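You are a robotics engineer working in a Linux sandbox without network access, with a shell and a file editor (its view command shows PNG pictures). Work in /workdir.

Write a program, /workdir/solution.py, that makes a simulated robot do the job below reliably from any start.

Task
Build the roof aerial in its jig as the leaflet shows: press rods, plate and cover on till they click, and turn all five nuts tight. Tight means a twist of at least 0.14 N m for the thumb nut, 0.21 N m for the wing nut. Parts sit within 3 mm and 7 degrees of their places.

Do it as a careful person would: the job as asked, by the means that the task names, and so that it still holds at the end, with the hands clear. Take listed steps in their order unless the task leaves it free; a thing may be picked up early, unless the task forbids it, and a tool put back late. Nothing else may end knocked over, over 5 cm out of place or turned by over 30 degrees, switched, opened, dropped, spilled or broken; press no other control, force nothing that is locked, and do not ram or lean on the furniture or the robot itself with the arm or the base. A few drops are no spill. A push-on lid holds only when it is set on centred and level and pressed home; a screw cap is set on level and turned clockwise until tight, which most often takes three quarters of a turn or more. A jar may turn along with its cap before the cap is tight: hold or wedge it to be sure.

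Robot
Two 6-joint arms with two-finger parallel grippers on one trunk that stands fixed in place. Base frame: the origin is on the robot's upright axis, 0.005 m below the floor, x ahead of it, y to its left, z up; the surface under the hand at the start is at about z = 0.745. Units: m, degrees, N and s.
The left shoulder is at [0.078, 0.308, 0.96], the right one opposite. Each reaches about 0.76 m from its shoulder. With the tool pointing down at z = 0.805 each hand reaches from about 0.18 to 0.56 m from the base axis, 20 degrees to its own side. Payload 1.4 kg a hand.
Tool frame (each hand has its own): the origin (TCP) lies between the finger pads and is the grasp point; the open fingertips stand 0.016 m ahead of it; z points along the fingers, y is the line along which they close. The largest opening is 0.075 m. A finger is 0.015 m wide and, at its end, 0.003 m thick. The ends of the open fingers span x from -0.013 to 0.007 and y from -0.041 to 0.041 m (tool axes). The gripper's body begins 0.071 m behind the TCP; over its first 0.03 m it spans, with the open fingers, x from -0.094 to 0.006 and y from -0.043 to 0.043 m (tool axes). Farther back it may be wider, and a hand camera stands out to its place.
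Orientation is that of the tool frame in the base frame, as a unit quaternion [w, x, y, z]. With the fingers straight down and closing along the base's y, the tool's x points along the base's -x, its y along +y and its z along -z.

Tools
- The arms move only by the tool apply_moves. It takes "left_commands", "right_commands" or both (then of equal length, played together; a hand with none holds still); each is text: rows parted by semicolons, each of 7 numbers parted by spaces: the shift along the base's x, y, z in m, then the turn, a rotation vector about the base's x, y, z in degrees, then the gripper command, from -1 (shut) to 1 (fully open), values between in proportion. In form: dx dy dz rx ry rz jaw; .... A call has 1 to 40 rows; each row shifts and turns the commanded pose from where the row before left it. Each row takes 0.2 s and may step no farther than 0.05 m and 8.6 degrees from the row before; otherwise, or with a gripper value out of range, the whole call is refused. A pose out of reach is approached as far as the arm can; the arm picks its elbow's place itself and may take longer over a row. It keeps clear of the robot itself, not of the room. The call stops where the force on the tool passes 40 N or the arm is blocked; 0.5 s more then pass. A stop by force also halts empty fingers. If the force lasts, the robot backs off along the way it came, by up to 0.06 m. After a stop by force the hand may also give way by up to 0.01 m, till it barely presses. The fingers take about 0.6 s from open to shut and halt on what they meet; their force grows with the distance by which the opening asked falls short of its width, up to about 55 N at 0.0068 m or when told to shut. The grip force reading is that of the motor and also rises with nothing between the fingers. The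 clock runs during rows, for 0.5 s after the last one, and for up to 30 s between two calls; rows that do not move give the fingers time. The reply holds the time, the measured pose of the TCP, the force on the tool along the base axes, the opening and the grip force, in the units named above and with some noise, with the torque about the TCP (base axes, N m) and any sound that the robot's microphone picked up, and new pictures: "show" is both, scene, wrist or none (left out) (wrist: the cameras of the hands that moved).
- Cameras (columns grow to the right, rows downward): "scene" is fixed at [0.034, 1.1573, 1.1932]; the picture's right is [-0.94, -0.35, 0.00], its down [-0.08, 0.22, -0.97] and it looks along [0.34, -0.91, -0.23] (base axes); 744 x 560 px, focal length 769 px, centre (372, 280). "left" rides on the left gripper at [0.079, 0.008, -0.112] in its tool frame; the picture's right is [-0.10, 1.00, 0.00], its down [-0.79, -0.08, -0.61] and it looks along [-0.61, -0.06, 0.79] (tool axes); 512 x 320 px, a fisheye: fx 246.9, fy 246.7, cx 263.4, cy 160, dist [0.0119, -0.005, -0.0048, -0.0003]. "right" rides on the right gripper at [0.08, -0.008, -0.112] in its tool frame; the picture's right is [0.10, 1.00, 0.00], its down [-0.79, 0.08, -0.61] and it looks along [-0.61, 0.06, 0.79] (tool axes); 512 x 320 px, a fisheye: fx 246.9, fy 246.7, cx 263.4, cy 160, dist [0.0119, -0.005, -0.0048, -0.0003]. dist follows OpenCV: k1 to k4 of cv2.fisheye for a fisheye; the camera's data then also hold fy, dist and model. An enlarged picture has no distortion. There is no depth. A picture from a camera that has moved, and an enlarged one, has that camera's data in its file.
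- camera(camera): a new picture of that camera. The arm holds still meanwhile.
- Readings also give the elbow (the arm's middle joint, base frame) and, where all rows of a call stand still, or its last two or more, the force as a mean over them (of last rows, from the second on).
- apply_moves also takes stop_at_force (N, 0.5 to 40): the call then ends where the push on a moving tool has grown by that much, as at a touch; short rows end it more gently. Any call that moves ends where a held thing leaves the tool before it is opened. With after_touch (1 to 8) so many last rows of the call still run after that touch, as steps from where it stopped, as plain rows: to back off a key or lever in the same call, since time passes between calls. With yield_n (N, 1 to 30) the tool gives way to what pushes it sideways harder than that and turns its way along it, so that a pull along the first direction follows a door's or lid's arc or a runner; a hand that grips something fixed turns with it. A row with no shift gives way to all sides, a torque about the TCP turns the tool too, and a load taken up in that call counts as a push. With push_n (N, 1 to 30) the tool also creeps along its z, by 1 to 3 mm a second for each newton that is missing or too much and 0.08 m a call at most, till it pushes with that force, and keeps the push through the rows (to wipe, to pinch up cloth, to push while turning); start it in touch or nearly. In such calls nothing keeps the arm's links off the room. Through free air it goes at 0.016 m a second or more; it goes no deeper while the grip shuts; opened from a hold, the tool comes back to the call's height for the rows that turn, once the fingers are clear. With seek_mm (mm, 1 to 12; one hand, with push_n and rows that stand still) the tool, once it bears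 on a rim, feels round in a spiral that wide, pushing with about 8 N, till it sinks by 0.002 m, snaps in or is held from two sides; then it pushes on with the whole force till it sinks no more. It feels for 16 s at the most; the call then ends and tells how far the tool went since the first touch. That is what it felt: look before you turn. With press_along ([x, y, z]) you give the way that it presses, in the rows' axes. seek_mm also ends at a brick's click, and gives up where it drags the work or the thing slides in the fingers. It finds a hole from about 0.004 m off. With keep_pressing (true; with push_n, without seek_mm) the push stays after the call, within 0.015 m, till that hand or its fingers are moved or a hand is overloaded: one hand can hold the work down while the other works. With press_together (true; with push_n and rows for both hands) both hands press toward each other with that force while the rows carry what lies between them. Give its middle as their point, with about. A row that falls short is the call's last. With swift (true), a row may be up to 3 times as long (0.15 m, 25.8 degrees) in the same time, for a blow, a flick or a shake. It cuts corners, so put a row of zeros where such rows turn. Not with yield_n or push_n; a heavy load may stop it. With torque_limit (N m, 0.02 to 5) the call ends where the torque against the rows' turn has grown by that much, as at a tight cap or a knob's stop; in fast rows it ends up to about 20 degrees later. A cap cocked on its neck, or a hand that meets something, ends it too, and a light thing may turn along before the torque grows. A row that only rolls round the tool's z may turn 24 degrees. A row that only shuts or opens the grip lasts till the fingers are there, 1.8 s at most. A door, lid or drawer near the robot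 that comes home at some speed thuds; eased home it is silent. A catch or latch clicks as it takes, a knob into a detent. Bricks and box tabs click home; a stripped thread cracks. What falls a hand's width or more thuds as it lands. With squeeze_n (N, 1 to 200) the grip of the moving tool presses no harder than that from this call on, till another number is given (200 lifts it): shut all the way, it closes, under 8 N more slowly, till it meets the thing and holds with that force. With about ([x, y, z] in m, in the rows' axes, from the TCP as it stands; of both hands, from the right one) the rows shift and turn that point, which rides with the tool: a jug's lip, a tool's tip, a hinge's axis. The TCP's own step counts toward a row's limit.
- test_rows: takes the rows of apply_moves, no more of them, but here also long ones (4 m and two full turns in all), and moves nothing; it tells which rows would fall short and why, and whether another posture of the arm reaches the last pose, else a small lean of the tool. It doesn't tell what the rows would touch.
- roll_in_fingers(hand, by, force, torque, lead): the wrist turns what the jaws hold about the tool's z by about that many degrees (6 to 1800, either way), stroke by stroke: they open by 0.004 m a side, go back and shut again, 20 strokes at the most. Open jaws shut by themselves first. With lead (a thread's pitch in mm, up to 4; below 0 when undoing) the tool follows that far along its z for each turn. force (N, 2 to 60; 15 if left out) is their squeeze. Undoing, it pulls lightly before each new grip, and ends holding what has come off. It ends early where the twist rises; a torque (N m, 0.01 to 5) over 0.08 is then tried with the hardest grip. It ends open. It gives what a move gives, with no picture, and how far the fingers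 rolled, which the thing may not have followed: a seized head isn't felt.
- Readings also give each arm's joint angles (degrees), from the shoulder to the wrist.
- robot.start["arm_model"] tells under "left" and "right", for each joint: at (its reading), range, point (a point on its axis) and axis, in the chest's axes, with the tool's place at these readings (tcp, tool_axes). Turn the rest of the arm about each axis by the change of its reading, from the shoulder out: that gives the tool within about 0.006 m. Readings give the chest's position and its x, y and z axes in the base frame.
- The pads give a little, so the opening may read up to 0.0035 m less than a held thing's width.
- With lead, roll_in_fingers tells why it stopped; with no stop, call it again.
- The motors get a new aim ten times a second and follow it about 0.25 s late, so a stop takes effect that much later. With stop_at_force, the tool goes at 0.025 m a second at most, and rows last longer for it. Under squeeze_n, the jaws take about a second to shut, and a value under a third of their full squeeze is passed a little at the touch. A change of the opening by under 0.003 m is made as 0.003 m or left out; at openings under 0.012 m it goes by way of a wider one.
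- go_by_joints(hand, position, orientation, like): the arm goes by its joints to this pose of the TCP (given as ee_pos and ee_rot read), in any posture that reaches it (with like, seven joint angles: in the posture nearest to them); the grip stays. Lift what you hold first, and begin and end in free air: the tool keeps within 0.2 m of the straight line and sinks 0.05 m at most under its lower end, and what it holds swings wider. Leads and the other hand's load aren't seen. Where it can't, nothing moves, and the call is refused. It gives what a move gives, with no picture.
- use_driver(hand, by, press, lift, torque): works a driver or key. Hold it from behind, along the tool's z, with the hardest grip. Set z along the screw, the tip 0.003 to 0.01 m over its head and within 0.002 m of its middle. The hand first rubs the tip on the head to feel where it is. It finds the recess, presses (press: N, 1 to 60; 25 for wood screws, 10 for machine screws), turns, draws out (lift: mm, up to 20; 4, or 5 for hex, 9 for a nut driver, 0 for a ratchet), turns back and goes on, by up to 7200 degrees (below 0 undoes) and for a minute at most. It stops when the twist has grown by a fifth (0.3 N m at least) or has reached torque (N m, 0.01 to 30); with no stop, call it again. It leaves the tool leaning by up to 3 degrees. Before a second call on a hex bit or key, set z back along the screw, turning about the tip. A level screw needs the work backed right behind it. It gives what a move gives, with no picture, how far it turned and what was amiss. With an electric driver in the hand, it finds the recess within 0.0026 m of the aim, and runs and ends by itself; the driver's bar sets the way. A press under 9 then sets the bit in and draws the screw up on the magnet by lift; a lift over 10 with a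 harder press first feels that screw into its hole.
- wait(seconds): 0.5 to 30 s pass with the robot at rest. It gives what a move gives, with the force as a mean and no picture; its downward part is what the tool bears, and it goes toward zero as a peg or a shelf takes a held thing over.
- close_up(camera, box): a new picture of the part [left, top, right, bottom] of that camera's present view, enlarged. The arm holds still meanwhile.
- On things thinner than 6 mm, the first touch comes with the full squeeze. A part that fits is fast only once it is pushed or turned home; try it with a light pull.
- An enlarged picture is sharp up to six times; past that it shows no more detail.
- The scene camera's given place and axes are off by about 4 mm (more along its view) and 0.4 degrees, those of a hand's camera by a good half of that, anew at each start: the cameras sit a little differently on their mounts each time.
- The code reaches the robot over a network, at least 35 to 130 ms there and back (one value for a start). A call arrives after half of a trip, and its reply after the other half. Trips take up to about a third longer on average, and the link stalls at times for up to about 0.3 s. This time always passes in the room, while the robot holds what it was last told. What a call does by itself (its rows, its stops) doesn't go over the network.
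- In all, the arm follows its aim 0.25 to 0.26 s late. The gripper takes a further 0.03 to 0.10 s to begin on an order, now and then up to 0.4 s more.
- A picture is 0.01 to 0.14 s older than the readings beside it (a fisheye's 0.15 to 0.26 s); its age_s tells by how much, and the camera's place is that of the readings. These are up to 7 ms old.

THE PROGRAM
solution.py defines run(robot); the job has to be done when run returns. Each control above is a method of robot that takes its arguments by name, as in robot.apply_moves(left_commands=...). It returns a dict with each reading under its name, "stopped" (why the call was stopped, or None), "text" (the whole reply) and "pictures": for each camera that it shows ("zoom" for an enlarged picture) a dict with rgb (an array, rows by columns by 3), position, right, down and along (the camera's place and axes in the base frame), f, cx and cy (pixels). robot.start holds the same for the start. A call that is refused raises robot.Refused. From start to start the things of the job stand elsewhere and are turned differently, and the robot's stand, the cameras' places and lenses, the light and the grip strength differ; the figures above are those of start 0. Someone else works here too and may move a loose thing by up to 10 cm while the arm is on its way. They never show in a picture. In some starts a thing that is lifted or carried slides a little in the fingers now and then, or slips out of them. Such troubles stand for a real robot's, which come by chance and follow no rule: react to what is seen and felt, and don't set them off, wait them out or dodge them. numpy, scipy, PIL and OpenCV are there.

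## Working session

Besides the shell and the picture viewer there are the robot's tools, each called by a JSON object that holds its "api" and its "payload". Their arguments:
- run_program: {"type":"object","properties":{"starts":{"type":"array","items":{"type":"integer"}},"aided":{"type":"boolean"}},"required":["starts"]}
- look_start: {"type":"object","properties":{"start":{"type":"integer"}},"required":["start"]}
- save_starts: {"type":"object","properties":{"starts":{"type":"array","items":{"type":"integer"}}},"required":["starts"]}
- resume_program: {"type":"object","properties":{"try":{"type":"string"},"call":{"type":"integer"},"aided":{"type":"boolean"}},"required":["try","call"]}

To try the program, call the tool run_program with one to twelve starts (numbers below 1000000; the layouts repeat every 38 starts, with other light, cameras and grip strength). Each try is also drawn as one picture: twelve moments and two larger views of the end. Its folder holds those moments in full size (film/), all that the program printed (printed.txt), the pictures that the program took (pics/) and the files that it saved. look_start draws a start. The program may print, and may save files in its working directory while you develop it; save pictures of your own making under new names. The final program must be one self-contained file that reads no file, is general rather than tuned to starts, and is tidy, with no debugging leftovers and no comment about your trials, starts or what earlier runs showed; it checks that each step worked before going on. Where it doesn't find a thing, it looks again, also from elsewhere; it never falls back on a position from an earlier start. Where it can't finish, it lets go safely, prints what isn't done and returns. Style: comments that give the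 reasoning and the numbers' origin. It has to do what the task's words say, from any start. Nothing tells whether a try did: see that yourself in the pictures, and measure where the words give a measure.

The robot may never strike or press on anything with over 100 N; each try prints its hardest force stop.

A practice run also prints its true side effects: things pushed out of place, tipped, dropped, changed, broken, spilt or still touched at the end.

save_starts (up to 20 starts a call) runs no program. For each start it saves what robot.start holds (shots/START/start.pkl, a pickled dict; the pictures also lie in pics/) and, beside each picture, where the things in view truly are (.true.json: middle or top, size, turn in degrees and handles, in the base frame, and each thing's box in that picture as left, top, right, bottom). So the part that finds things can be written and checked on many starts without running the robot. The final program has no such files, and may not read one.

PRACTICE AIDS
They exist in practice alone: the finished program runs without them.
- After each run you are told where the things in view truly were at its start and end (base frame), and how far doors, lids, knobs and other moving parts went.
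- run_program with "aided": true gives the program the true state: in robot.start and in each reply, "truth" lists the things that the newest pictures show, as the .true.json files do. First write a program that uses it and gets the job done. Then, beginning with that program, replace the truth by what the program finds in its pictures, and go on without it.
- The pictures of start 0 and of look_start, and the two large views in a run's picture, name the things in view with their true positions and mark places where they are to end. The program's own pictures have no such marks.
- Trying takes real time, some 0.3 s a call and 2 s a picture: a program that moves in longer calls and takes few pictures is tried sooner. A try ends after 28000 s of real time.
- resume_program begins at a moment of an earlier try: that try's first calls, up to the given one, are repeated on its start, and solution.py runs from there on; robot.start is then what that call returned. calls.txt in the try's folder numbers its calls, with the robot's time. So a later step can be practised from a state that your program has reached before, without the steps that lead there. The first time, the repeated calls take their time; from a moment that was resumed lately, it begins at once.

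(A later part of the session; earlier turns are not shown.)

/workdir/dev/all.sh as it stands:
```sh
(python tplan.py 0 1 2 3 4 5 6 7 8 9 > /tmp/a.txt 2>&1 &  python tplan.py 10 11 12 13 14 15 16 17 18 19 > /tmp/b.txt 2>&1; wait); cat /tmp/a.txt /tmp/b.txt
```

```bash
cd /workdir/dev; (bash all.sh > /tmp/all.txt 2>&1 &) ; cat src/80_handle.py src/85_build.py src/70_plan.py
```

```text
# ----------------------------------------------------------------------------
# Taking parts up and letting them go
# ----------------------------------------------------------------------------

class Handler(Surveyor):
    def lose(self, thing, why):
        if thing.holder:
            self.let_go(thing)
        thing.known, self.lost = False, thing
        raise Mishap(why)

    def find_again(self, arm, thing):
        """Measures a loose part from close by, without trusting how it was turned."""
        middle = thing.middle()
        picture = self.close_up(arm, at(thing.pose(), thing.shape.corners))
        if self.measure(arm, picture, thing, CONVINCING):
            return
        for anyhow in (False, True):
            for fit in self.recognise(arm, picture, thing.kind, middle, 10, thing, anyhow):
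                DEV.blob(middle, 0, None, [fit], fit)  #dev
                if fit.score > CONVINCING - 0.07:
                    return self.adopt(arm, thing, fit)
        self.lose(thing, "it has moved")

    def measure_hold(self, thing):
        """Measures how a part sits in the fingers; tells whether that worked."""
        if self.look(thing.holder, thing):
            return True
        thing.place.loosen(9 * covariance(SLIP, inv(thing.place.value)))
        return self.look(thing.holder, thing, 20)

    def pick(self, thing, move):
        arm, grip = move.arm, move.grip
        planner = Planner(self, thing)
        back = shift(0, 0, -STANDOFF)
        P = thing.pose()
        arm.opening, _ = planner.opening(arm, P, grip)
        for _ in range(3):
            before = P @ grip.T
            self.travel(arm, before @ back)
            self.find_again(arm, thing)
            P = thing.kind.nearest(thing.pose(), P)
            thing.place.reset(thing.place.estimate() @ (inv(thing.pose()) @ P), about(0, 0))
            change = as_six(inv(before) @ P @ grip.T)
            if (norm(change[3:]) > 20 or norm(change[:3]) > 25
                    or self.clearance(P @ grip.T, arm.opening, planner.cloud, -99) < -1.5):
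                raise Mishap("it lies otherwise than it seemed")
            if norm(change[:2]) < 6:
                break
        T = P @ grip.T
        arm.glide(T @ shift(0, 0, -14))
        arm.settle(T @ shift(0, 0, -14), (arm.opening - grip.width) / 2 - 1.5, 3)
        arm.glide(T, pace=7)
        arm.settle(T, 1.3, 1.0, tries=3)
        arm.jaws(0)
        DEV.say("   gap", arm.gap, grip.width, arm.reply[arm.side + "_grasp_force"])  #dev
        if not arm.grips(grip):
            arm.jaws(grip.width + 10)
            arm.glide(T @ back)
            thing.place.loosen(thing.level_spread(STRAY))
            raise Mishap("the fingers missed it")
        # Closing, the fingers draw the part to their middle and square it up.
        hold = inv(arm.pose()) @ P
        hold[1, 3] -= at(hold @ grip.T, Z * 10)[1]
        thing.holder, arm.held = arm, thing
        if thing.kind.propped:
            self.rests = np.r_[self.rests, at(P, thing.shape.cloud[::5])]
        thing.place.reset(hold, covariance([1, 0.5, 1, 1.5, 2, 1.5], inv(hold) @ shift(0, 0, 10)))
        self.lift(arm, planner.cloud)
        self.measure_hold(thing)

    def lift(self, arm, cloud):
        """Draws the hand and what it holds away, by the way that leaves them the most room."""
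        T = arm.pose(arm.goal)
        cloud = cloud[norm(cloud - T[:3, 3], axis=1) < 230]

        def room(offset):
            moved = shift(*offset) @ T
            room = self.clearance(moved, arm.gap if arm.held else arm.opening, cloud, -99)
            if arm.held:
                points = at(inv(moved @ arm.held.place.value), cloud)
                points = points[norm(points - arm.held.shape.middle, axis=1) < arm.held.shape.radius + 6]
                room = min(room, arm.held.shape.distance(points).min(initial=99))
            return min(room, 5)

        ways = [(first, first + away * STANDOFF)
                for first in [3 * Z, -3 * T[:3, 2]] + [3 * Z + 8 * level(a) for a in range(0, 360, 45)] * bool(arm.held)
                for away in (Z, unit(Z - T[:3, 2]), -T[:3, 2])]
        best = -np.inf
        for first, last in ways:
            merit = -sum(np.exp(-room(first + (last - first) * t) / 2) for t in np.linspace(0, 1, 7))
            if merit > best + 0.3:
                best, way = merit, (first, last)
            if best > -1:
                break
        DEV.say("   lift", way, best)  #dev
        arm.glide(*(shift(*offset) @ T for offset in way))

    def let_go(self, thing, side=5):
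        arm = thing.holder
        thing.place.reset(arm.tool() @ thing.place.estimate(), about(0.5, 1))
        thing.holder = arm.held = None
        arm.jaws(arm.gap + 1.5 + 2 * side)

    def set_down(self, thing, target):
        """Puts the held part on the mat; if it leans a little, it rocks upright."""
        arm, kind = thing.holder, thing.kind

        def tool(height):
            return shift(0, 0, height) @ target @ inv(thing.place.value)

        self.travel(arm, tool(25))
        sure = self.measure_hold(thing)
        arm.glide(tool(6))
        if sure:
            arm.glide(tool(0), touching=True)
            arm.settle(tool(0), 4, 0.8, tries=2)
        self.let_go(thing)
        up = min((rest[2, :3] for rest in kind.rests), key=lambda up: angle(up, target[2, :3]))
        rocked = turn(unit(np.cross(up, target[2, :3])) * angle(up, target[2, :3]))
        thing.place.reset(kind.grounded(target @ rocked), about(0, 0))
        thing.place.loosen(thing.level_spread(STRAY))
        arm.glide(arm.pose(arm.goal) @ shift(0, 0, -12), shift(0, 0, 12) @ arm.pose(arm.goal) @ shift(0, 0, -STANDOFF))
        self.find_again(arm, thing)



# ----------------------------------------------------------------------------
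# Fitting the parts
# ----------------------------------------------------------------------------

# Where to aim after a part has caught on its stud's top: the same again, then round about.
RETRIES = [0 * X] * 3 + [level(a) * (0.8 + a / 1500) for a in range(0, 1200, 137)]


class Builder(Handler):
    def sight_seat(self, arm, thing, seat):
        """Measures the aerial and the part in the same picture, so that the arm's errors drop out."""
        points = np.r_[at(thing.pose(), thing.shape.corners), [seat[:3, 3] + Y * 55 * s for s in SIDES]]
        picture = self.close_up(arm, points)
        near = [t for t in self.parts if t.fitted and t is not thing and abs(t.middle() - seat[:3, 3])[1] < 60]
        for landmark in [self.jig] + sorted(near, key=lambda t: abs(t.shape.radius - 50))[:2]:
            self.measure(arm, picture, landmark)
        return self.measure(arm, picture, thing)

    def insert(self, thing, seat, step):
        """Brings the held part over its seat, and down as far as it goes by itself."""
        arm, entry = thing.holder, step.entry
        # A nut slides down to where the thread begins.
        lowest = entry - 5 if step.finish == "screw" else 1

        def tool(offset):
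            return shift(*offset) @ seat @ inv(thing.place.value)

        def sight():
            if not self.sight_seat(arm, thing, seat) and not self.measure_hold(thing):
                raise Mishap("it has shifted in the fingers")
            q = arm.angles(tool(Z * entry))
            if (q < LOWEST).any() or (q > HIGHEST).any():
                raise Mishap("held like this, it can't be set on straight")

        def sink(offset, heights):
            arm.bear_down([tool(offset + Z * h) for h in [*heights, heights[-1]]],
                          [0] * len(heights) + [1.5], thing.place.value[:3, 3])
            DEV.rel("sink %.0f" % heights[-1], thing, seat)  #dev
            return (thing.pose() - seat)[2, 3] < heights[-1] + 2.8

        self.travel(arm, tool(Z * max(entry + 16, 32)))
        sight()
        for offset in RETRIES:
            arm.glide(tool(offset + Z * (entry + 4)))
            sight()
            DEV.rel("seen", thing, seat)  #dev
            arm.settle(tool(offset + Z * (entry + 2.5)), 0.45, 1.3, [thing.place.value[:3, 3]], tries=5)
            # Short rows, as the joints break loose one after another and a long one would swerve.
            if sink(offset, entry + np.array([1.7, 0.9, 0.1, -0.8, -2, -3.5, -5])):
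                if entry - 5 <= lowest or sink(offset, np.linspace(entry - 5, lowest, int(entry / 4) + 1)[1:]):
                    return
            arm.glide(shift(0, 0, entry + 7 - (thing.pose() - seat)[2, 3]) @ arm.pose(), touching=True)
        raise Mishap("it doesn't go on")

    def misfit(self, thing, seat):
        """How far a part is beside and above its seat, and how far turned; round ones may only tilt."""
        P = thing.pose()
        off = thing.middle() - at(seat, thing.shape.middle)
        turned = angle(P[:3, 2], Z) if thing.kind.is_round else norm(rotvec(inv(thing.kind.nearest(seat, P)) @ P))
        return np.array([norm(off[:2]), abs(off[2]), turned])

    def confirm(self, arm, thing, seat):
        """Measures a part on the aerial, from elsewhere if it doesn't show from here."""
        thing.place.loosen(thing.level_spread([0.7, 0.7, 3, 2, 2, 2]))
        if not self.sight_seat(arm, thing, seat):
            views = (self.aim_camera(thing.middle(), far, [a]) for far in (220, 300) for a in self.arms)
            if not any(a and self.sight_seat(a, thing, seat) for a in views):
                self.lose(thing, "it isn't on the aerial")
        DEV.rel("end", thing, seat)  #dev

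    def withdraw(self, arm, thing, seat):
        """Takes the hand off a part on the aerial, and measures how that sits."""
        if thing.holder:
            self.let_go(thing)
        self.lift(arm, self.cloud())
        self.confirm(arm, thing, seat)

    def latched(self):
        return [sound for sound in self.heard if sound in ("snap", "click", "pop")][-1:] in (["snap"], ["click"])

    def press(self, thing):
        """Presses on the middle of a part with the shut fingers, harder and harder till it clicks."""
        top = at(thing.pose(), Z * thing.shape.boxes[0, 1, 2])
        cloud, options = self.cloud(), []
        cloud = cloud[(cloud[:, 2] > top[2] + 3) | (norm(cloud - top, axis=1) > 25)]
        # The hand leans a little, so that it is known which corner of the fingertips bears.
        for arm, yaw, lean in itertools.product(self.arms, range(0, 360, 15), (-30, -18, -8, 8, 18, 30)):
            corner = np.array([6.5 if lean < 0 else -5, 0, FINGERTIP])
            T = shift(*top) @ turn(Z * yaw) @ turn(Y * (180 + lean)) @ shift(*-corner)
            options.append((self.reach_cost(arm, T) + self.reach_cost(arm, shift(0, 0, 30) @ T)
                            + (lean / 40) ** 2, arm, T, corner))
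        for cost, arm, T, corner in sorted(options, key=lambda option: option[0]):
            if np.isfinite(cost) and min(self.clearance(T, 0, cloud), self.elbow_room(arm, T, arm.rough_angles(T))) > 3:
                break
        else:
            raise GiveUp("no finger reaches it")
        arm.opening = 0
        self.travel(arm, shift(0, 0, 16) @ T)
        self.sight_seat(arm, thing, thing.pose())
        arm.glide(shift(0, 0, 5) @ T)
        arm.settle(shift(0, 0, 5) @ T, 1.2, 3, [corner], tries=3)
        arm.glide(T, touching=True)
        arm.bear_down([shift(0, 0, -2) @ T] * 2, [2, 4], corner)
        T = arm.pose()
        # Push fits take up to about 25 N; a call stops by itself at 40 N.
        for force in range(10, 38, 3):
            if not arm.bear_down([T], [force], corner) or self.latched():
                break
        DEV.say("   pressed", force, self.heard, at(arm.pose(), corner) - top, arm.reply[arm.side + "_wrist_force"])  #dev
        if not arm.adrift:
            arm.bear_down([T] * 3, [force * 0.6, force * 0.3, 0], corner)
        arm.glide(shift(0, 0, 10) @ T, touching=True)
        return arm

# ----------------------------------------------------------------------------
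# Choosing arms and grips. A part that lies on its side or too far off is first
# set down on the mat, once or twice, till one grip suits both it and its seat.
# ----------------------------------------------------------------------------

STANDOFF = 38  # mm short of a grip, from where the camera sees the part past the fingers
Move = namedtuple("Move", "arm grip target final")


class Planner:
    """Plans for one part. The parts of the coming steps count as standing in their seats."""

    def __init__(self, bench, thing, seats=(), coming=()):
        self.bench, self.thing, self.seats, self.coming = bench, thing, list(seats), coming
        self.cloud = np.vstack([bench.cloud(but=thing)] + [at(s.seat, bench.kinds[s.kind].shape.cloud) for s in coming])
        self.grips = list(thing.kind.grips)

    def opening(self, arm, P, grip):
        """How wide to open round the part at pose P, and a cost for how tight it is there."""
        bench, T = self.bench, P @ grip.T
        corners = at(P, self.thing.shape.corners)
        # Past the mat's edge a part lies lower, and so may the fingers.
        floor = min(0, at(P, self.thing.shape.middle)[2] - 8) if corners[:, 2].min() < -2 else 0
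        cloud = self.cloud[norm(self.cloud - T[:3, 3], axis=1) < 230]
        back = T @ shift(0, 0, -STANDOFF)
        if all(bench.elbow_room(arm, W, arm.rough_angles(W)) > 0 for W in (T, back)):
            shut = bench.clearance(T, grip.width, cloud, floor)
            if shut > 0 and bench.clearance(back, grip.width + 14, cloud, floor) > 3:
                for side, cost in ((7, 0), (4.5, 0.15), (3, 0.5)):
                    room = min(shut, bench.clearance(T, grip.width + 2 * side, cloud, floor))
                    if room > (0 if side == 3 else min(shut - 0.3, 1.5)):
                        return grip.width + 2 * side, cost + 0.5 * np.exp(-room / 1.5)
        return grip.width + 6, np.inf

    def costs(self, poses, allowed=True):
        """By pose of the part, arm and grip: how awkward it is for the arm alone."""
        grips = np.array([g.T for g in self.grips])
        own = np.array([g.cost for g in self.grips])
        table = np.full((len(poses), 2, len(grips)), np.inf, np.float32)
        hands = np.array([at(g.T, hand_points(round(g.width) + 5)) for g in self.grips])
        above = {}
        for row, P in zip(table, poses):
            key = tuple(P[2].round(3))
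            if key not in above:
                floor = min(0, at(P, self.thing.shape.corners)[:, 2].min())
                above[key] = np.flatnonzero(((hands @ P[2, :3]).min(1) + P[2, 3] > floor) & allowed)
            T = P @ grips[above[key]]
            lean = np.arccos(-T[:, 2, 2].clip(-1, 1)) / RAD
            for cells, arm in zip(row, self.bench.arms):
                cells[above[key]] = (0.5 + own[above[key]] / 2 + (lean / 55) ** 2 + lean / 200
                                     + np.maximum(self.bench.reach_cost(arm, T),
                                                  self.bench.reach_cost(arm, shift(0, 0, STANDOFF) @ T)))
        return table.reshape(len(poses), -1)

    def odd_grips(self, draws=300000):
        """Grips drawn at random that reach the part as it lies, for when none of the usual ones does."""
        P, shape = self.thing.pose(), self.thing.shape
        random = np.random.default_rng(0)
        T = np.tile(np.eye(4), (draws, 1, 1))
        T[:, :3, :3] = Rotation.random(draws, random).as_matrix()
        on_blade = random.uniform([-5, 0, 7], [4, 0, 13.5], (draws, 3))
        T[:, :3, 3] = random.choice(shape.cloud, draws) - np.einsum("nij,nj->ni", T[:, :3, :3], on_blade)
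        T = T[((P @ T)[:, 2, :3] @ PALM.corners.T).min(1) + (P @ T)[:, 2, 3] > 5]
        for arm in self.bench.arms:
            near = T[np.isfinite(self.bench.reach_cost(arm, P @ T))][:6000]
            grips = sorted(filter(None, map(self.thing.kind.holding, near)), key=lambda grip: grip.cost)
            yield from itertools.islice((g for g in grips if np.isfinite(self.opening(arm, P, g)[1])), 60)

    def spots(self):
        """Poses in which the part may be let go on the mat, and for each the one it then takes."""
        bench, kind = self.bench, self.thing.kind
        pitch, corner = 5, -MAT - 150
        cells = np.mgrid[corner[0]:-corner[0]:pitch, corner[1]:-corner[1]:pitch].transpose(1, 2, 0)
        free = KDTree(np.r_[self.cloud, bench.rests][:, :2]).query(cells)[0]
        free = np.minimum(free, (MAT - abs(cells)).min(2) + 20)
        grid = cells[::2, ::2][(abs(cells[::2, ::2]) < MAT - 20).all(2)]
        # A hand is freest 370 mm from its shoulder, and away from the trunk.
        strain = [(abs(norm(grid - arm.stand()[:2, 3], axis=1) - 370) - 40).clip(0) for arm in bench.arms]
        strain = np.array(strain + [np.maximum(*strain)]) + (300 - at(bench.stand.value, grid @ np.eye(2, 3))[:, 0]).clip(0)
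        poses, becomes = [], []
        for yaw, (k, rest) in itertools.product(range(0, 360, 30), enumerate(kind.rests)):
            ground = turn(Z * yaw) @ shift(*-at(rest, kind.shape.middle) * [1, 1, 0])
            outline = thinned(at(ground @ rest, kind.shape.cloud)[:, :2], 10)
            room = free[tuple(((grid[:, None] + outline - corner) / pitch).round().astype(int).T)].min(0)
            chosen = set()
            for merit in np.where(room > 12, room.clip(None, 50) - 0.2 * strain, -np.inf):
                for _ in range(4):
                    chosen |= {merit.argmax()} if np.isfinite(merit.max()) else set()
                    merit[norm(grid - grid[merit.argmax()], axis=1) < 70] = -np.inf
            for spot, lying in itertools.product(grid[list(chosen)], [rest] + kind.leanings * (k == 0)):
                becomes.append(len(poses) if lying is rest else becomes[-1])
                poses.append(shift(*spot) @ ground @ lying)
        return poses, becomes

    def route(self, spots=(), becomes=(), early=False):
        """The cost and the first move of the cheapest way to a seat.

        If early, that move is made before the coming steps, and so ends on the mat.
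        Nearness to other things is slow to check, so that is done only along the way
        that looks cheapest, till one stands up to it.
        """
        thing, count = self.thing, len(self.grips)
        poses = [thing.pose(), *self.seats, *spots]
        first = 1 + len(self.seats)
        table = np.vstack([self.costs(poses[:1]), self.costs(self.seats, np.array([g.fits for g in self.grips]))]
                          + ([self.costs(spots)] if spots else []))
        becomes = np.r_[np.arange(first), np.array(becomes, int) + first]
        table[becomes != np.arange(len(poses))] += 0.25
        checked = np.zeros(table.shape, bool)
        useful = np.flatnonzero(np.isfinite(table[1:]).any(0))
        if not len(useful):
            return np.inf, None
        table, checked = table[:, useful], checked[:, useful]

        now = Planner(self.bench, thing) if early else self

        def hold(column):
            side, index = divmod(useful[column], count)
            return self.bench.arms[side], self.grips[index]

        for _ in range(2000):
            # togo[k]: the cost from each pose to a seat in at most k moves.
            togo, held = [np.where((np.arange(len(poses)) < first) & (np.arange(len(poses)) > 0), 0, np.inf)], []
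            for k in range(4 if spots else 1):
                if early and k == 3:
                    togo[-1][:first] = np.inf
                open_rows = np.isfinite(togo[-1][becomes])
                held.append((table[open_rows] + togo[-1][becomes][open_rows, None].astype(np.float32)).min(0))
                togo.append(np.minimum(togo[-1], (table + held[-1]).min(1)))
                cost, togo[-1][0] = togo[-1][0], np.inf
            if not np.isfinite(cost):
                break
            row, cells = 0, []
            for after, carrying in zip(togo[-2::-1], held[::-1]):
                columns = np.argsort(table[row] + carrying)[:4]
                cells += [(row, c) for c in columns[::-1]]
                row = (table[:, columns[0]] + after[becomes]).argmin()
                cells.append((row, columns[0]))
                if row < first:
                    break
                row = becomes[row]
            if all(checked[cell] for cell in cells):
                row, column = cells[min(4, len(useful))]
                return cost, Move(*hold(column), poses[row], row < first)
            for row, column in cells:
                if not checked[row, column] and np.isfinite(table[row, column]):
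                    arm, grip = hold(column)
                    table[row, column] += (self if row else now).opening(arm, poses[row], grip)[1]
                checked[row, column] = True
        return np.inf, None

    def nearest_spot(self):
        """The handiest pose on the mat for the part as it is held."""
        arm = self.thing.holder
        grip = Grip(inv(self.thing.place.value), arm.gap + 1, 0, False)
        self.grips = [grip]
        spots, _ = self.spots()
        # If the fingers reach below it, it has to fall the last bit.
        for height in (0, 4, 8, 16):
            poses = shift(0, 0, height) @ spots
            costs = self.costs(poses)[:, self.bench.arms.index(arm)]
            for k in np.argsort(costs)[:np.isfinite(costs).sum()]:
                if np.isfinite(self.opening(arm, poses[k], grip)[1]):
                    return poses[k]
        raise GiveUp("no room to put down the " + self.thing.kind.name)

    def next_move(self, early=False):
        cost, move = (np.inf, None) if early else self.route()
        # Two moves cost about 3 at the least.
        if cost > 3.5:
            spots = self.spots()
            cost, move = self.route(*spots, early)
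            if not move and not self.thing.holder and (early or not self.coming):
                self.grips += Planner(self.bench, self.thing).odd_grips()
                cost, move = self.route(*spots, early)
        DEV.plan(self, cost, move)  #dev
        return cost, move
```

```bash
cd /workdir/dev; cat src/50_arm.py src/55_kinds.py
```

```text
# ----------------------------------------------------------------------------
# The arms
# ----------------------------------------------------------------------------

# Each joint's place on the link before it and its axis, from robot.start["arm_model"].
LINKS = [((0, 0, 0), Z), ((20, 0, 0), Y), ((0, 0, 264), Y),
         ((-60, 0, 245), Y), ((0, 0, 74), -X), ((0, 0, 0), -Z)]
WRIST_TO_TCP = np.array([44, 0, 166.3])
# The joints' ranges less a little; the elbow is straight at 13.8 degrees.
LOWEST = np.array([-140, -85, 17, -87, -87, -117])
HIGHEST = np.array([140, 115, 160, 87, 87, 117])
# N m for each degree by which a joint is kept from its aim, from pressing on the mat.
STIFFNESS = np.array([80, 80, 80, 10, 10, 10]) * RAD
# The play by which a link trails its motor, and the links' masses (link, kg, place);
# both from fitting the camera's true poses to the readings.
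BACKLASH = np.array([0.155, 0.02, 0.02, 0.02, 0.05, 0.05])
MASSES = [(1, 1.3, (0, 0, 130)), (2, 0.9, (-50, 0, 120)), (3, 0.45, (0, 0, 55)),
          (4, 0.36, (0, 0, 0)), (5, 0.7, (0, 0, 70))]
# By how much friction keeps an unloaded joint from its aim, from the readings at rest.
DEAD_BAND = np.array([0.25, 0.27, 0.27, 0.33, 0.37, 0.45])
# A joint's miss that isn't worth a move, as each move comes with noise of its own.
NEAR_ENOUGH = np.array([0.04, 0.04, 0.04, 0.1, 0.12, 0.2])
# What that fit leaves unexplained at the tool.
SLACK = about(0.5, 0.1)

WIDEST = 75
EMPTY = 2  # a narrower gap holds nothing: the thinnest grip is 6 mm, and the pads give 3.5
FINGERTIP = 16


def finger_piece(*sections):
    return Solid([(x, y, z) for z, back, thick in sections for x in (back, 6.5) for y in (0, thick)])


# The finger on the tool's +y side when shut: a blade that grows to a wide root.
FINGER = Shape([finger_piece((16, -5, 2.4), (0, -18, 5), (-12, -29, 7)),
                finger_piece((-12, -29, 7), (-42, -61, 16.5), (-55, -75, 20.5), (-68, -75, 20.5)),
                finger_piece((-42, -61, 16.5), (-53, -94.5, 20), (-68, -94.5, 20))], spacing=8)
# The gripper's body, the wrist, the camera's stalk and the camera.
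PALM = Shape([box((-94.5, 6.5), 43, (-88, -63)), tube((-44, 0, -88), (-44, 0, -195), 31),
              box((-20, 80), 13, (-129, -115)), box((71, 105), 22, (-139, -105))], spacing=8)


def links(q):
    """The poses of the six links and of the tool, from the shoulder."""
    poses = [np.eye(4)]
    for (place, axis), a in zip(LINKS, q):
        poses.append(poses[-1] @ shift(*place) @ turn(axis * a))
    return poses[1:] + [poses[-1] @ shift(*WRIST_TO_TCP)]


def jacobian(q):
    """The tool's nudge, in its own axes, for one degree of each joint."""
    *poses, tool = links(q)
    return np.array([carry(inv(tool) @ T)[:, 3:] @ axis for T, (_, axis) in zip(poses, LINKS)]).T


def gravity(q):
    """The torque (N m) that the arm's weight puts on each joint."""
    poses = np.array(links(q)[:6])
    axes = np.einsum("nij,nj->ni", poses[:, :3, :3], [axis for _, axis in LINKS])
    torque = np.zeros(6)
    for k, kg, place in MASSES:
        lever = (at(poses[k], place) - poses[:, :3, 3]) / 1000
        torque[:k + 1] += 9.8 * kg * (lever[:, 0] * axes[:, 1] - lever[:, 1] * axes[:, 0])[:k + 1]
    return torque


def joint_angles(T):
    """The angles for one or many tool poses; out of reach, the elbow comes out straight."""
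    R = T[..., :3, :3]
    wrist = T[..., :3, 3] - R @ WRIST_TO_TCP
    q0 = np.arctan2(wrist[..., 1], wrist[..., 0])
    c, s = np.cos(q0)[..., None], np.sin(q0)[..., None]
    out, side = c * R[..., 0, :] + s * R[..., 1, :], c * R[..., 1, :] - s * R[..., 0, :]
    q4 = np.arcsin(side[..., 2].clip(-1, 1))
    q5 = np.arctan2(-side[..., 0], side[..., 1])
    pitch = (np.arctan2(out[..., 2], R[..., 2, 2]) + 1) % (2 * np.pi) - 1
    r = np.hypot(wrist[..., 0], wrist[..., 1]) - 20 - 74 * np.sin(pitch)
    z = wrist[..., 2] - 74 * np.cos(pitch)
    upper, fore = 264, np.hypot(245, 60)
    bend = np.arccos(((r * r + z * z - upper ** 2 - fore ** 2) / (2 * upper * fore)).clip(-1, 1))
    q1 = np.arctan2(r, z) - np.arctan2(fore * np.sin(bend), upper + fore * np.cos(bend))
    q2 = bend + np.arctan2(60, 245)
    return np.stack([q0, q1, q2, pitch - q1 - q2, q4, q5], -1) / RAD


HOME = np.array([0, 15, 90, 75, 0, 0])
STRETCHED = 70  # with the elbow straighter than this, the readings get worse
HOME_SLOPES = links(HOME)[-1][:3, :3] @ jacobian(HOME)[:3]


def offsets(q):
    """The tool's shift (mm) that comes with a degree's error in each joint's zero.

    Camera measurements show that the tool's place reads true in the home posture whatever
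    the zeros are, and that this offset's outward part fades as the elbow straightens.
    """
    heading, tilt = q[..., 0] * RAD, (q[..., 1] + (q[..., 2] - 13.8) / 2) * RAD
    out = np.stack([np.sin(tilt) * np.cos(heading), np.sin(tilt) * np.sin(heading), np.cos(tilt)], -1)
    faded = 0.019 * (STRETCHED - q[..., 2:3]).clip(0) * out
    return faded[..., None] * (out @ HOME_SLOPES)[..., None, :] - HOME_SLOPES


def rotation_of(columns):
    u, _, vt = np.linalg.svd(np.array(columns).T)
    T = np.eye(4)
    T[:3, :3] = u @ vt
    return T


def eased(count):
    """Fractions of a way, closer together at both ends so that the soft arm doesn't swing."""
    steps = np.minimum(np.minimum(np.arange(count) + 1, count - np.arange(count) - 0.3), 2)
    return np.cumsum(steps) / steps.sum()


class Arm:
    """One arm: where its tool truly is, and moves to true poses in the world."""

    def __init__(self, robot, side, belief, jig, heard):
        self.robot, self.side, self.jig, self.heard = robot, side, jig, heard
        self.sign = s = 1 if side == "left" else -1
        self.shoulder = shift(60, 300 * s, 960)
        # The camera's given pose on the tool, to more digits than the data sheet has.
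        place = (80.44, 8.36, -111.5) if s > 0 else (78.65, -8.27, -112.97)
        self.given_mount = shift(*place) @ rotation_of(
            [(-0.0975 * s, 0.9952, 0), (-0.7871, -0.0771 * s, -0.612), (-0.6091, -0.0597 * s, 0.7909)])
        # The readings are off by how the arm is bolted on, by each joint's zero and
        # by how far its gears give under load (degrees for each N m).
        self.root = Unknown(belief, self.shoulder, about(3.5, 0.6))
        self.zero = Unknown(belief, np.zeros(6), [0.5, 0.5, 0.5, 3, 3, 3])
        self.give = Unknown(belief, np.array([0, 0.06, 0.06, 0.6, 1.4, 0]), [0, 0.03, 0.03, 0.3, 0.4, 0])
        self.mount = Unknown(belief, self.given_mount, about(2, 0.3))
        self.slack = Unknown(belief, np.eye(4), SLACK)
        self.aside = np.array([35 * s, 0, 88, 80, 0, 0])  # a posture out of the other arm's way
        self.mat = TEAL
        self.held = None
        self.opening = WIDEST
        self.play = np.zeros(6)  # how far each link trails its motor
        self.trim = np.zeros(6)  # what has been learnt of each joint's droop
        self.motors = None
        self.read(robot.start)
        self.goal = self.q
        self.aim = self.shoulder @ links(self.q)[-1]
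        self.adrift = False

    def read(self, reply):
        w, x, y, z = reply[self.side + "_ee_rot"]
        T = shift(*np.multiply(reply[self.side + "_ee_pos"], 1000))
        T[:3, :3] = Rotation.from_quat([x, y, z, w]).as_matrix()
        self.motors = joint_angles(inv(self.shoulder) @ T)
        self.gap = reply[self.side + "_finger_gap"] * 1000
        self.reply = reply

    @property
    def q(self):
        return self.motors - self.play

    def sag(self, q):
        return self.zero.value + self.give.value * gravity(q)

    def stand(self):
        return inv(self.jig.value) @ self.root.value

    def reach(self, q):
        """The tool's true pose from the shoulder at these readings."""
        return shift(*offsets(q) @ self.zero.value) @ links(q + self.sag(q))[-1]

    def tool(self):
        q, T = self.q, self.reach(self.q)
        J = jacobian(q + self.sag(q)) @ (self.zero.J + gravity(q)[:, None] * self.give.J)
        J[:3] += T[:3, :3].T @ offsets(q) @ self.zero.J
        return self.jig.estimate().inverse() @ self.root.estimate() @ Estimate(T, J) @ self.slack.estimate()

    def camera(self):
        return self.tool() @ self.mount.estimate()

    def pose(self, q=None):
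        return self.stand() @ self.reach(self.q if q is None else q) @ self.slack.value

    def rough_angles(self, T, sag=None, rounds=2):
        """The readings for one or many tool poses, to a degree or so."""
        T, sag = inv(self.stand()) @ T, self.zero.value if sag is None else sag
        place, q = T[..., :3, 3].copy(), HOME
        for _ in range(rounds):
            T[..., :3, 3] = place - offsets(q) @ self.zero.value
            q = joint_angles(T) - sag
        return q

    def angles(self, T):
        return self.rough_angles(T @ inv(self.slack.value), self.sag(self.rough_angles(T)), 5)

    def send(self, aims, **options):
        """Plays one row for each set of joint angles; tells whether all of them ran."""
        rows = []
        for q in aims:
            T = self.aim if q is None else self.shoulder @ links(q.clip(LOWEST, HIGHEST))[-1]
            size = max(norm((T - self.aim)[:3, 3]) / 49, norm(rotvec(T @ inv(self.aim))) / 8.5)
            for left in range(int(size / (3 if options.get("swift") else 1)) + 1, 0, -1):
                # The robot takes a row to 0.1 mm and 0.01 degrees; the aim follows what it takes.
                step = ((T - self.aim)[:3, 3] / left).round(1)
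                spin = (rotvec(T @ inv(self.aim)) / left).round(2)
                self.aim = shift(*step) @ turn_about(self.aim[:3, 3], spin) @ self.aim
                rows.append(" ".join(f"{v:.4f}" for v in [*step / 1000, *spin, 2 * self.opening / WIDEST - 1]))
        for first in range(0, len(rows), 40):
            commands = {self.side + "_commands": ";".join(rows[first:first + 40])}
            if not self.take(self.robot.apply_moves(**commands, **options)):
                return False
        return True

    def listen(self, reply):
        self.heard += re.findall(r"\w+", " ".join(re.findall(r"heard:(.*)", reply["text"])))
        return reply

    def take(self, reply):
        before = links(self.q)[-1]
        self.read(reply)
        moved = as_six(inv(before) @ links(self.q)[-1])
        self.slack.fade(0.98 * np.exp(-norm(moved[:3]) / 150 - norm(moved[3:]) / 40),
                        SLACK * (1 + max(STRETCHED - self.q[2], 0) / 18))
        self.listen(reply)
        short = bool(reply["stopped"]) or "out of reach" in reply["text"]
        if short:
            # The commanded pose is now known only roughly.
            self.goal, self.aim, self.adrift = self.q, self.shoulder @ links(self.q)[-1], True
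        if self.held and self.gap < EMPTY:
            raise Mishap("it has slipped from the fingers")
        return not short

    def follow(self, goals, load=None, touching=False, **options):
        """Goes through joint angles, aiming ahead by what friction holds back.

        load is a force and torque (N, N m, tool axes) for each goal, to bear on whatever is touched.
        """
        aims, q, play = [], self.q, self.play
        turning_point, heading = q, np.zeros(6)
        for k, goal in enumerate(goals):
            # A joint that is near enough gets an aim in the middle of its dead band, and so rests.
            way = np.sign(goal - q) * (abs(goal - q) > NEAR_ENOUGH)
            turning_point = np.where(way * heading < 0, q, turning_point)
            q, play, heading = np.where(way, [goal, BACKLASH * way, way], [q, play, heading])
            band = DEAD_BAND + 0.065 * abs(gravity(goal))
            aims.append(q + play + band * way + self.trim)
            if load is not None:
                aims[-1] += (load[k] / about(1000 * RAD, 1)) @ jacobian(goal) * (1 / STIFFNESS + self.give.value)
        self.goal = goals[-1]
        first = self.q  #dev
        done = self.send(aims, **options)
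        # A link stays where it last turned round till its motor has taken up the play.
        self.play = (self.motors - turning_point).clip(-BACKLASH, BACKLASH)
        DEV.log.append(dict(side=self.side, n=len(goals), first=first, goal=self.goal, q=self.q, trim=self.trim.copy(), touch=touching or load is not None, swift=options.get('swift'), call=DEV.calls))  #dev
        if done and not touching and load is None and not options:
            self.trim = (self.trim + 0.06 * (q + play - self.motors).clip(-0.6, 0.6)).clip(-0.5, 0.5)
        return done

    def glide(self, *poses, pace=12, **options):
        """Goes in straight lines through poses, by about pace mm a row."""
        goals, start = [], self.pose()
        for T in poses:
            way = as_six(inv(start) @ T)
            count = max(norm(way[:3]) / pace, norm(way[3:]) / 7)
            goals += [self.angles(start @ nudge(way * t)) for t in eased(int(count * 1.3) + 1)]
            start = T
        # The last row is doubled, so that the arm is at rest for the next picture.
        return self.follow(goals + goals[-1:], **options)

    def bear_down(self, poses, forces, point, **options):
        """Goes through poses, a row each, pressing down with so many newtons at a point of the tool."""
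        pushes = [-force * T[2, :3] for T, force in zip(poses, forces)]
        load = [np.r_[push, np.cross(point / 1000, push)] for push in pushes]
        return self.follow([self.angles(T) for T in poses], load, **options)

    def swing(self, *stops, speed=1):
        """Goes quickly through free air, by way of joint angles."""
        goals, start = [], self.q
        for stop in stops:
            way = jacobian((start + stop) / 2) @ (stop - start)
            count = max(norm(way[:3]) / 42, norm(way[3:]) / 18, abs(stop - start)[:5].max() / 8)
            goals += [start + (stop - start) * t for t in eased(int(count / speed + 2.2))]
            start = stop
        return self.follow(goals, swift=True)

    def settle(self, T, sideways, upright, points=(Z * FINGERTIP,), tries=6):
        """Closes in on a pose till these points of the tool miss it by no more than so many mm."""
        for _ in range(tries):
            miss = at(self.pose(), points) - at(T, points)
            if norm(miss[:, :2], axis=1).max() < sideways and abs(miss[:, 2].mean()) < upright:
                break
            self.glide(T)
        DEV.say("   settle", _, (at(self.pose(), points) - at(T, points)).ravel())  #dev

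    def regain(self):
        """Sets the commanded pose outright after a call that was cut short; in free air only."""
        if self.adrift:
            x, y, z, w = Rotation.from_matrix(self.aim[:3, :3]).as_quat()
            try:
                self.adrift = not self.take(self.robot.go_by_joints(
                    hand=self.side, position=list(self.aim[:3, 3] / 1000), orientation=[w, x, y, z],
                    like=self.reply[self.side + "_joint angles"]))
            except self.robot.Refused:
                pass

    def jaws(self, opening):
        self.opening = float(np.clip(opening, 0, WIDEST))
        self.send([None])

    def grips(self, grip):
        """Whether the shut fingers are as far apart as they should be for a grip."""
        return max(EMPTY, grip.width - 6) < self.gap < grip.width + 3

    def snap(self, frame=None):
        """A picture from the hand camera, enlarged to a frame if one is given."""
        if frame is None:
            reply = self.robot.camera(camera=self.side)
        else:
            reply = self.robot.close_up(camera=self.side, box=[int(v) for v in frame])
        data = self.listen(reply)["pictures"][self.side if frame is None else "zoom"]
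        # The camera's data hold the tool's reading to one more digit than a move's reply.
        given = shift(*np.multiply(data["position"], 1000)) @ rotation_of(
            [data["right"], data["down"], data["along"]])
        self.motors = joint_angles(inv(self.shoulder) @ given @ inv(self.given_mount))
        return Picture(data)

    def hides(self, points, margin=2.5):
        """Which points, in the camera's axes, lie behind the gripper."""
        points, eye = at(self.mount.value, points), self.mount.value[:3, 3]
        hidden = PALM.hides(points, eye, margin, 1)
        for s in SIDES:
            mirror, apart = np.array([1, s, 1]), Y * self.gap / 2
            hidden |= FINGER.hides(points * mirror - apart, eye * mirror - apart, margin)
        return hidden


# ----------------------------------------------------------------------------
# The kinds of part: how each can lie, and how it can be gripped
# ----------------------------------------------------------------------------

# The parts' colours, as their chroma less the mat's.
RED, YELLOW, BLUE, GREY = (-1.25, -0.05), (-0.5, -0.7), (-0.12, 0.45), None


def has_colour(tint, colour):
    return (unit(tint) @ unit(np.array(colour)) > 0.9) & (norm(tint, axis=-1) > 0.55 * norm(colour))


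Grip = namedtuple("Grip", "T width cost fits")


def pinches(centre, across, depths, width, rolls=(0,), pitches=range(-180, 180, 10), cost=0.0, fits=35,
            sideways=(0,)):
    """Grips that close along across, the fingertips some depth beyond centre.

    They are pitched about the closing line, rolled out of it and shifted sideways. Those
    within fits degrees of upright may also put the part in its place.
    """
    centre, across = np.array(centre, float), unit(np.array(across, float))
    side = unit(np.cross(Z, across)) if abs(across[2]) < 0.999 else Y
    for s, depth, roll, pitch, x in itertools.product(SIDES, depths, rolls, pitches, sideways):
        T = shift(*centre) @ rotation_of([s * side, s * across, np.cross(side, across)])
        T = T @ turn(Y * pitch) @ turn(X * roll) @ shift(x, 0, depth - FINGERTIP)
        awkward = cost + abs(roll) / 30 + 0.3 * depths.index(depth)
        yield Grip(T, width, awkward, angle(T[:3, 2], -Z) < fits)


def by_corner(grip):
    """The grip shifted so that a leaning blade bears near its lowest corner."""
    return grip._replace(T=grip.T @ shift(np.clip(15 * grip.T[2, 0], -5, 3.5)))


class Kind:
    """rests are the turns from upright in which it can lie; order is its symmetry about z.

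    It may also be found in the turns of perches, but isn't put down in them. Set down
    leaning about topple by up to that vector's length, it still comes to stand.
    """

    def __init__(self, name, shape, colour, order, grips, rests=(), perches=(), topple=None, propped=False,
                 twists=()):
        self.name, self.shape, self.colour, self.order, self.propped = name, shape, colour, order, propped
        self.is_rod, self.is_round = name.endswith("rod"), name.endswith(("nut", "washer"))
        self.rests = [self.grounded(turn(r)) for r in [0 * Z, *rests]]
        # Those that look different, each with its symmetry about the vertical.
        distinct = {rest[2, 2].round(2): rest for rest in self.rests + [self.grounded(turn(r)) for r in perches]}
        self.postures = [(rest, order if abs(rest[2, 2]) > 0.99 else 1) for rest in distinct.values()]
        self.leanings = [] if topple is None else [self.grounded(turn(topple * s)) for s in SIDES]
        if propped and shape.boxes[:, 1, 2].max() < 20:
            # On their blocks these can be gripped below their undersides; they then fall the last bit.
            self.leanings.append(shift(0, 0, 6))
        self.grips = [g for g in map(self.closed, itertools.chain(*grips)) if g]
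        self.twists = list(itertools.chain(*twists))

    def grounded(self, T):
        return shift(0, 0, -at(T, self.shape.corners)[:, 2].min()) @ T

    def closed(self, grip):
        """The grip centred on what lies between the blades, unless more than was meant does."""
        points = at(inv(grip.T), self.shape.cloud)
        between = points[FINGER.distance(points * [1, 0, 1] + Y) < 0, 1]
        between = between[abs(between) < grip.width / 2 + 16]
        if len(between) and abs(np.ptp(between) - grip.width) < 3.5 and PALM.distance(points).min() > 5:
            return grip._replace(T=grip.T @ shift(0, (between.min() + between.max()) / 2, 0),
                                 width=np.ptp(between))

    def holding(self, T):
        """The grip that the fingers get by closing at T, if friction keeps the part in it."""
        points = at(inv(T), np.r_[self.shape.cloud, self.shape.corners])
        outside = FINGER.solids[0].planes
        outside = outside[abs(outside[:, 1]) < 0.01]
        outside = (points @ outside[:, :3].T + outside[:, 3]).max(1)
        # It has to come to the same if the blades are off by a millimetre or two.
        sure, maybe = points[outside < -2], points[outside < 1]
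        if len(sure) < 2 or not 6 < np.ptp(sure[:, 1]) < WIDEST - 12 or np.ptp(maybe[:, 1]) > np.ptp(sure[:, 1]) + 1.2:
            return None
        low, high = sure[:, 1].min(), sure[:, 1].max()
        one, other = sure[sure[:, 1] < low + 0.5, ::2], sure[sure[:, 1] > high - 0.5, ::2]
        skew = norm(one[:, None] - other, axis=2).min() / (high - low)
        T = T @ shift(0, (low + high) / 2, 0)
        # The pads' friction is about 0.4; half of it is counted on.
        if skew < 0.2 and PALM.distance(at(inv(T), self.shape.cloud)).min() > 5:
            return Grip(T, high - low, 1.5 + 10 * skew + norm(at(T, Z * 10) - self.shape.middle) / 30, False)

    def nearest(self, T, other):
        """Of the poses that look the same as T, the one turned most like another."""
        yaw = bearing((inv(T) @ other)[:3, 0])
        return T @ turn(Z * (yaw - wrap(yaw, 360 / self.order)))


def level(degrees):
    return np.array([np.cos(degrees * RAD), np.sin(degrees * RAD), 0])


def rod_kind(name, half, colour):
    grips = [pinches((0, 0, 20), X, (5.5, 4), 16),
             pinches((0, 0, 6), Y, (3.5, 1.5), 27.6, cost=0.2, fits=0)]
    for y, a in itertools.product((-26, 26, 17 - half, half - 17), range(0, 360, 10)):
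        grips.append(pinches((0, y, 19.5), level(a)[[0, 2, 1]], (4.5,), 8, cost=abs(y) / 100, fits=0,
                             pitches=np.arange(-45, 46, 15) + 180 * (a >= 180)))
    return Kind(name, rod_shape(half), colour, 2, grips, [Y * 90, Y * -90, Y * 180], topple=Y * 12)


def make_kinds():
    rolls = (0, -8, 8, -16, 16, -24, 24)
    leans = (-40, -30, -20, -15, -10, -5, 0, 5, 15, 30)
    kinds = [
        rod_kind("short rod", 60, RED), rod_kind("medium rod", 68, YELLOW), rod_kind("long rod", 76, BLUE),
        Kind("plate", plate_shape(), GREY, 2, [pinches((0, 0, 17), X, (4, 2), 50)]),
        Kind("dipole", dipole_shape(), GREY, 1,
             [pinches((x, y * s, 6.5), X, (6,), width) for s in SIDES for x, y, width in ((23, 24, 7), (0, 56, 53.5))],
             propped=True),
        Kind("balun", balun_shape(), GREY, 2,
             [pinches((0, 0, 9), X, (4.5,), 16), pinches((0, 0, 9), Y, (4.5, 2), 11.4)], propped=True),
        Kind("thumb nut", thumb_nut_shape(), YELLOW, 360,
             [pinches((0, 0, 11.5), level(a), (3,), 22.4) for a in range(0, 180, 30)],
             twists=[map(by_corner, pinches((0, 0, 12), X, (0,), 22.4, pitches=leans))]),
        Kind("cover", cover_shape(), GREY, 2, [pinches((0, 0, 20), X, (8,), 50, rolls[:5])]),
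        Kind("reflector", reflector_shape(), GREY, 1,
             [pinches((-22.3, 0, 95), X, (10,), 12), pinches((4, 0, 13.4), Y, (4,), 27.8)], propped=True),
        Kind("washer", washer_shape(), GREY, 360,
             [pinches((0, 0, 2), level(a), (3, 1.2), 23.2) for a in range(0, 180, 30)], propped=True),
        Kind("wing nut", wing_nut_shape(), GREY, 2,
             [pinches((0, 0, 14), X, (4, 2), 32.6), pinches((0, 0, 6), Y, (3.5,), 13.4),
              pinches((0, 0, 11), X, (3,), 32.6, cost=0.8, fits=0, sideways=(-3.5, 2.5))],
             [X * 88, X * -88], [X * 118], X * 20,
             twists=[pinches((0, 0, 14), X, (3,), 32.6, pitches=leans),
                     pinches((0, 0, 7), Y, (3,), 13.4, pitches=leans, cost=0.3)]),
        Kind("saddle", saddle_shape(), GREY, 2,
             [pinches((x, 0, 8), Y, (5, 2), 24, rolls) for x in (-16, 16)]),
        Kind("strap", strap_shape(), YELLOW, 2,
             [pinches((x, 0, z), Y, (7, 5), 24, rolls) for x, z in ((0, 12), (-18, 2), (18, 2))],
             propped=True),
    ]
    return {kind.name: kind for kind in kinds}
```

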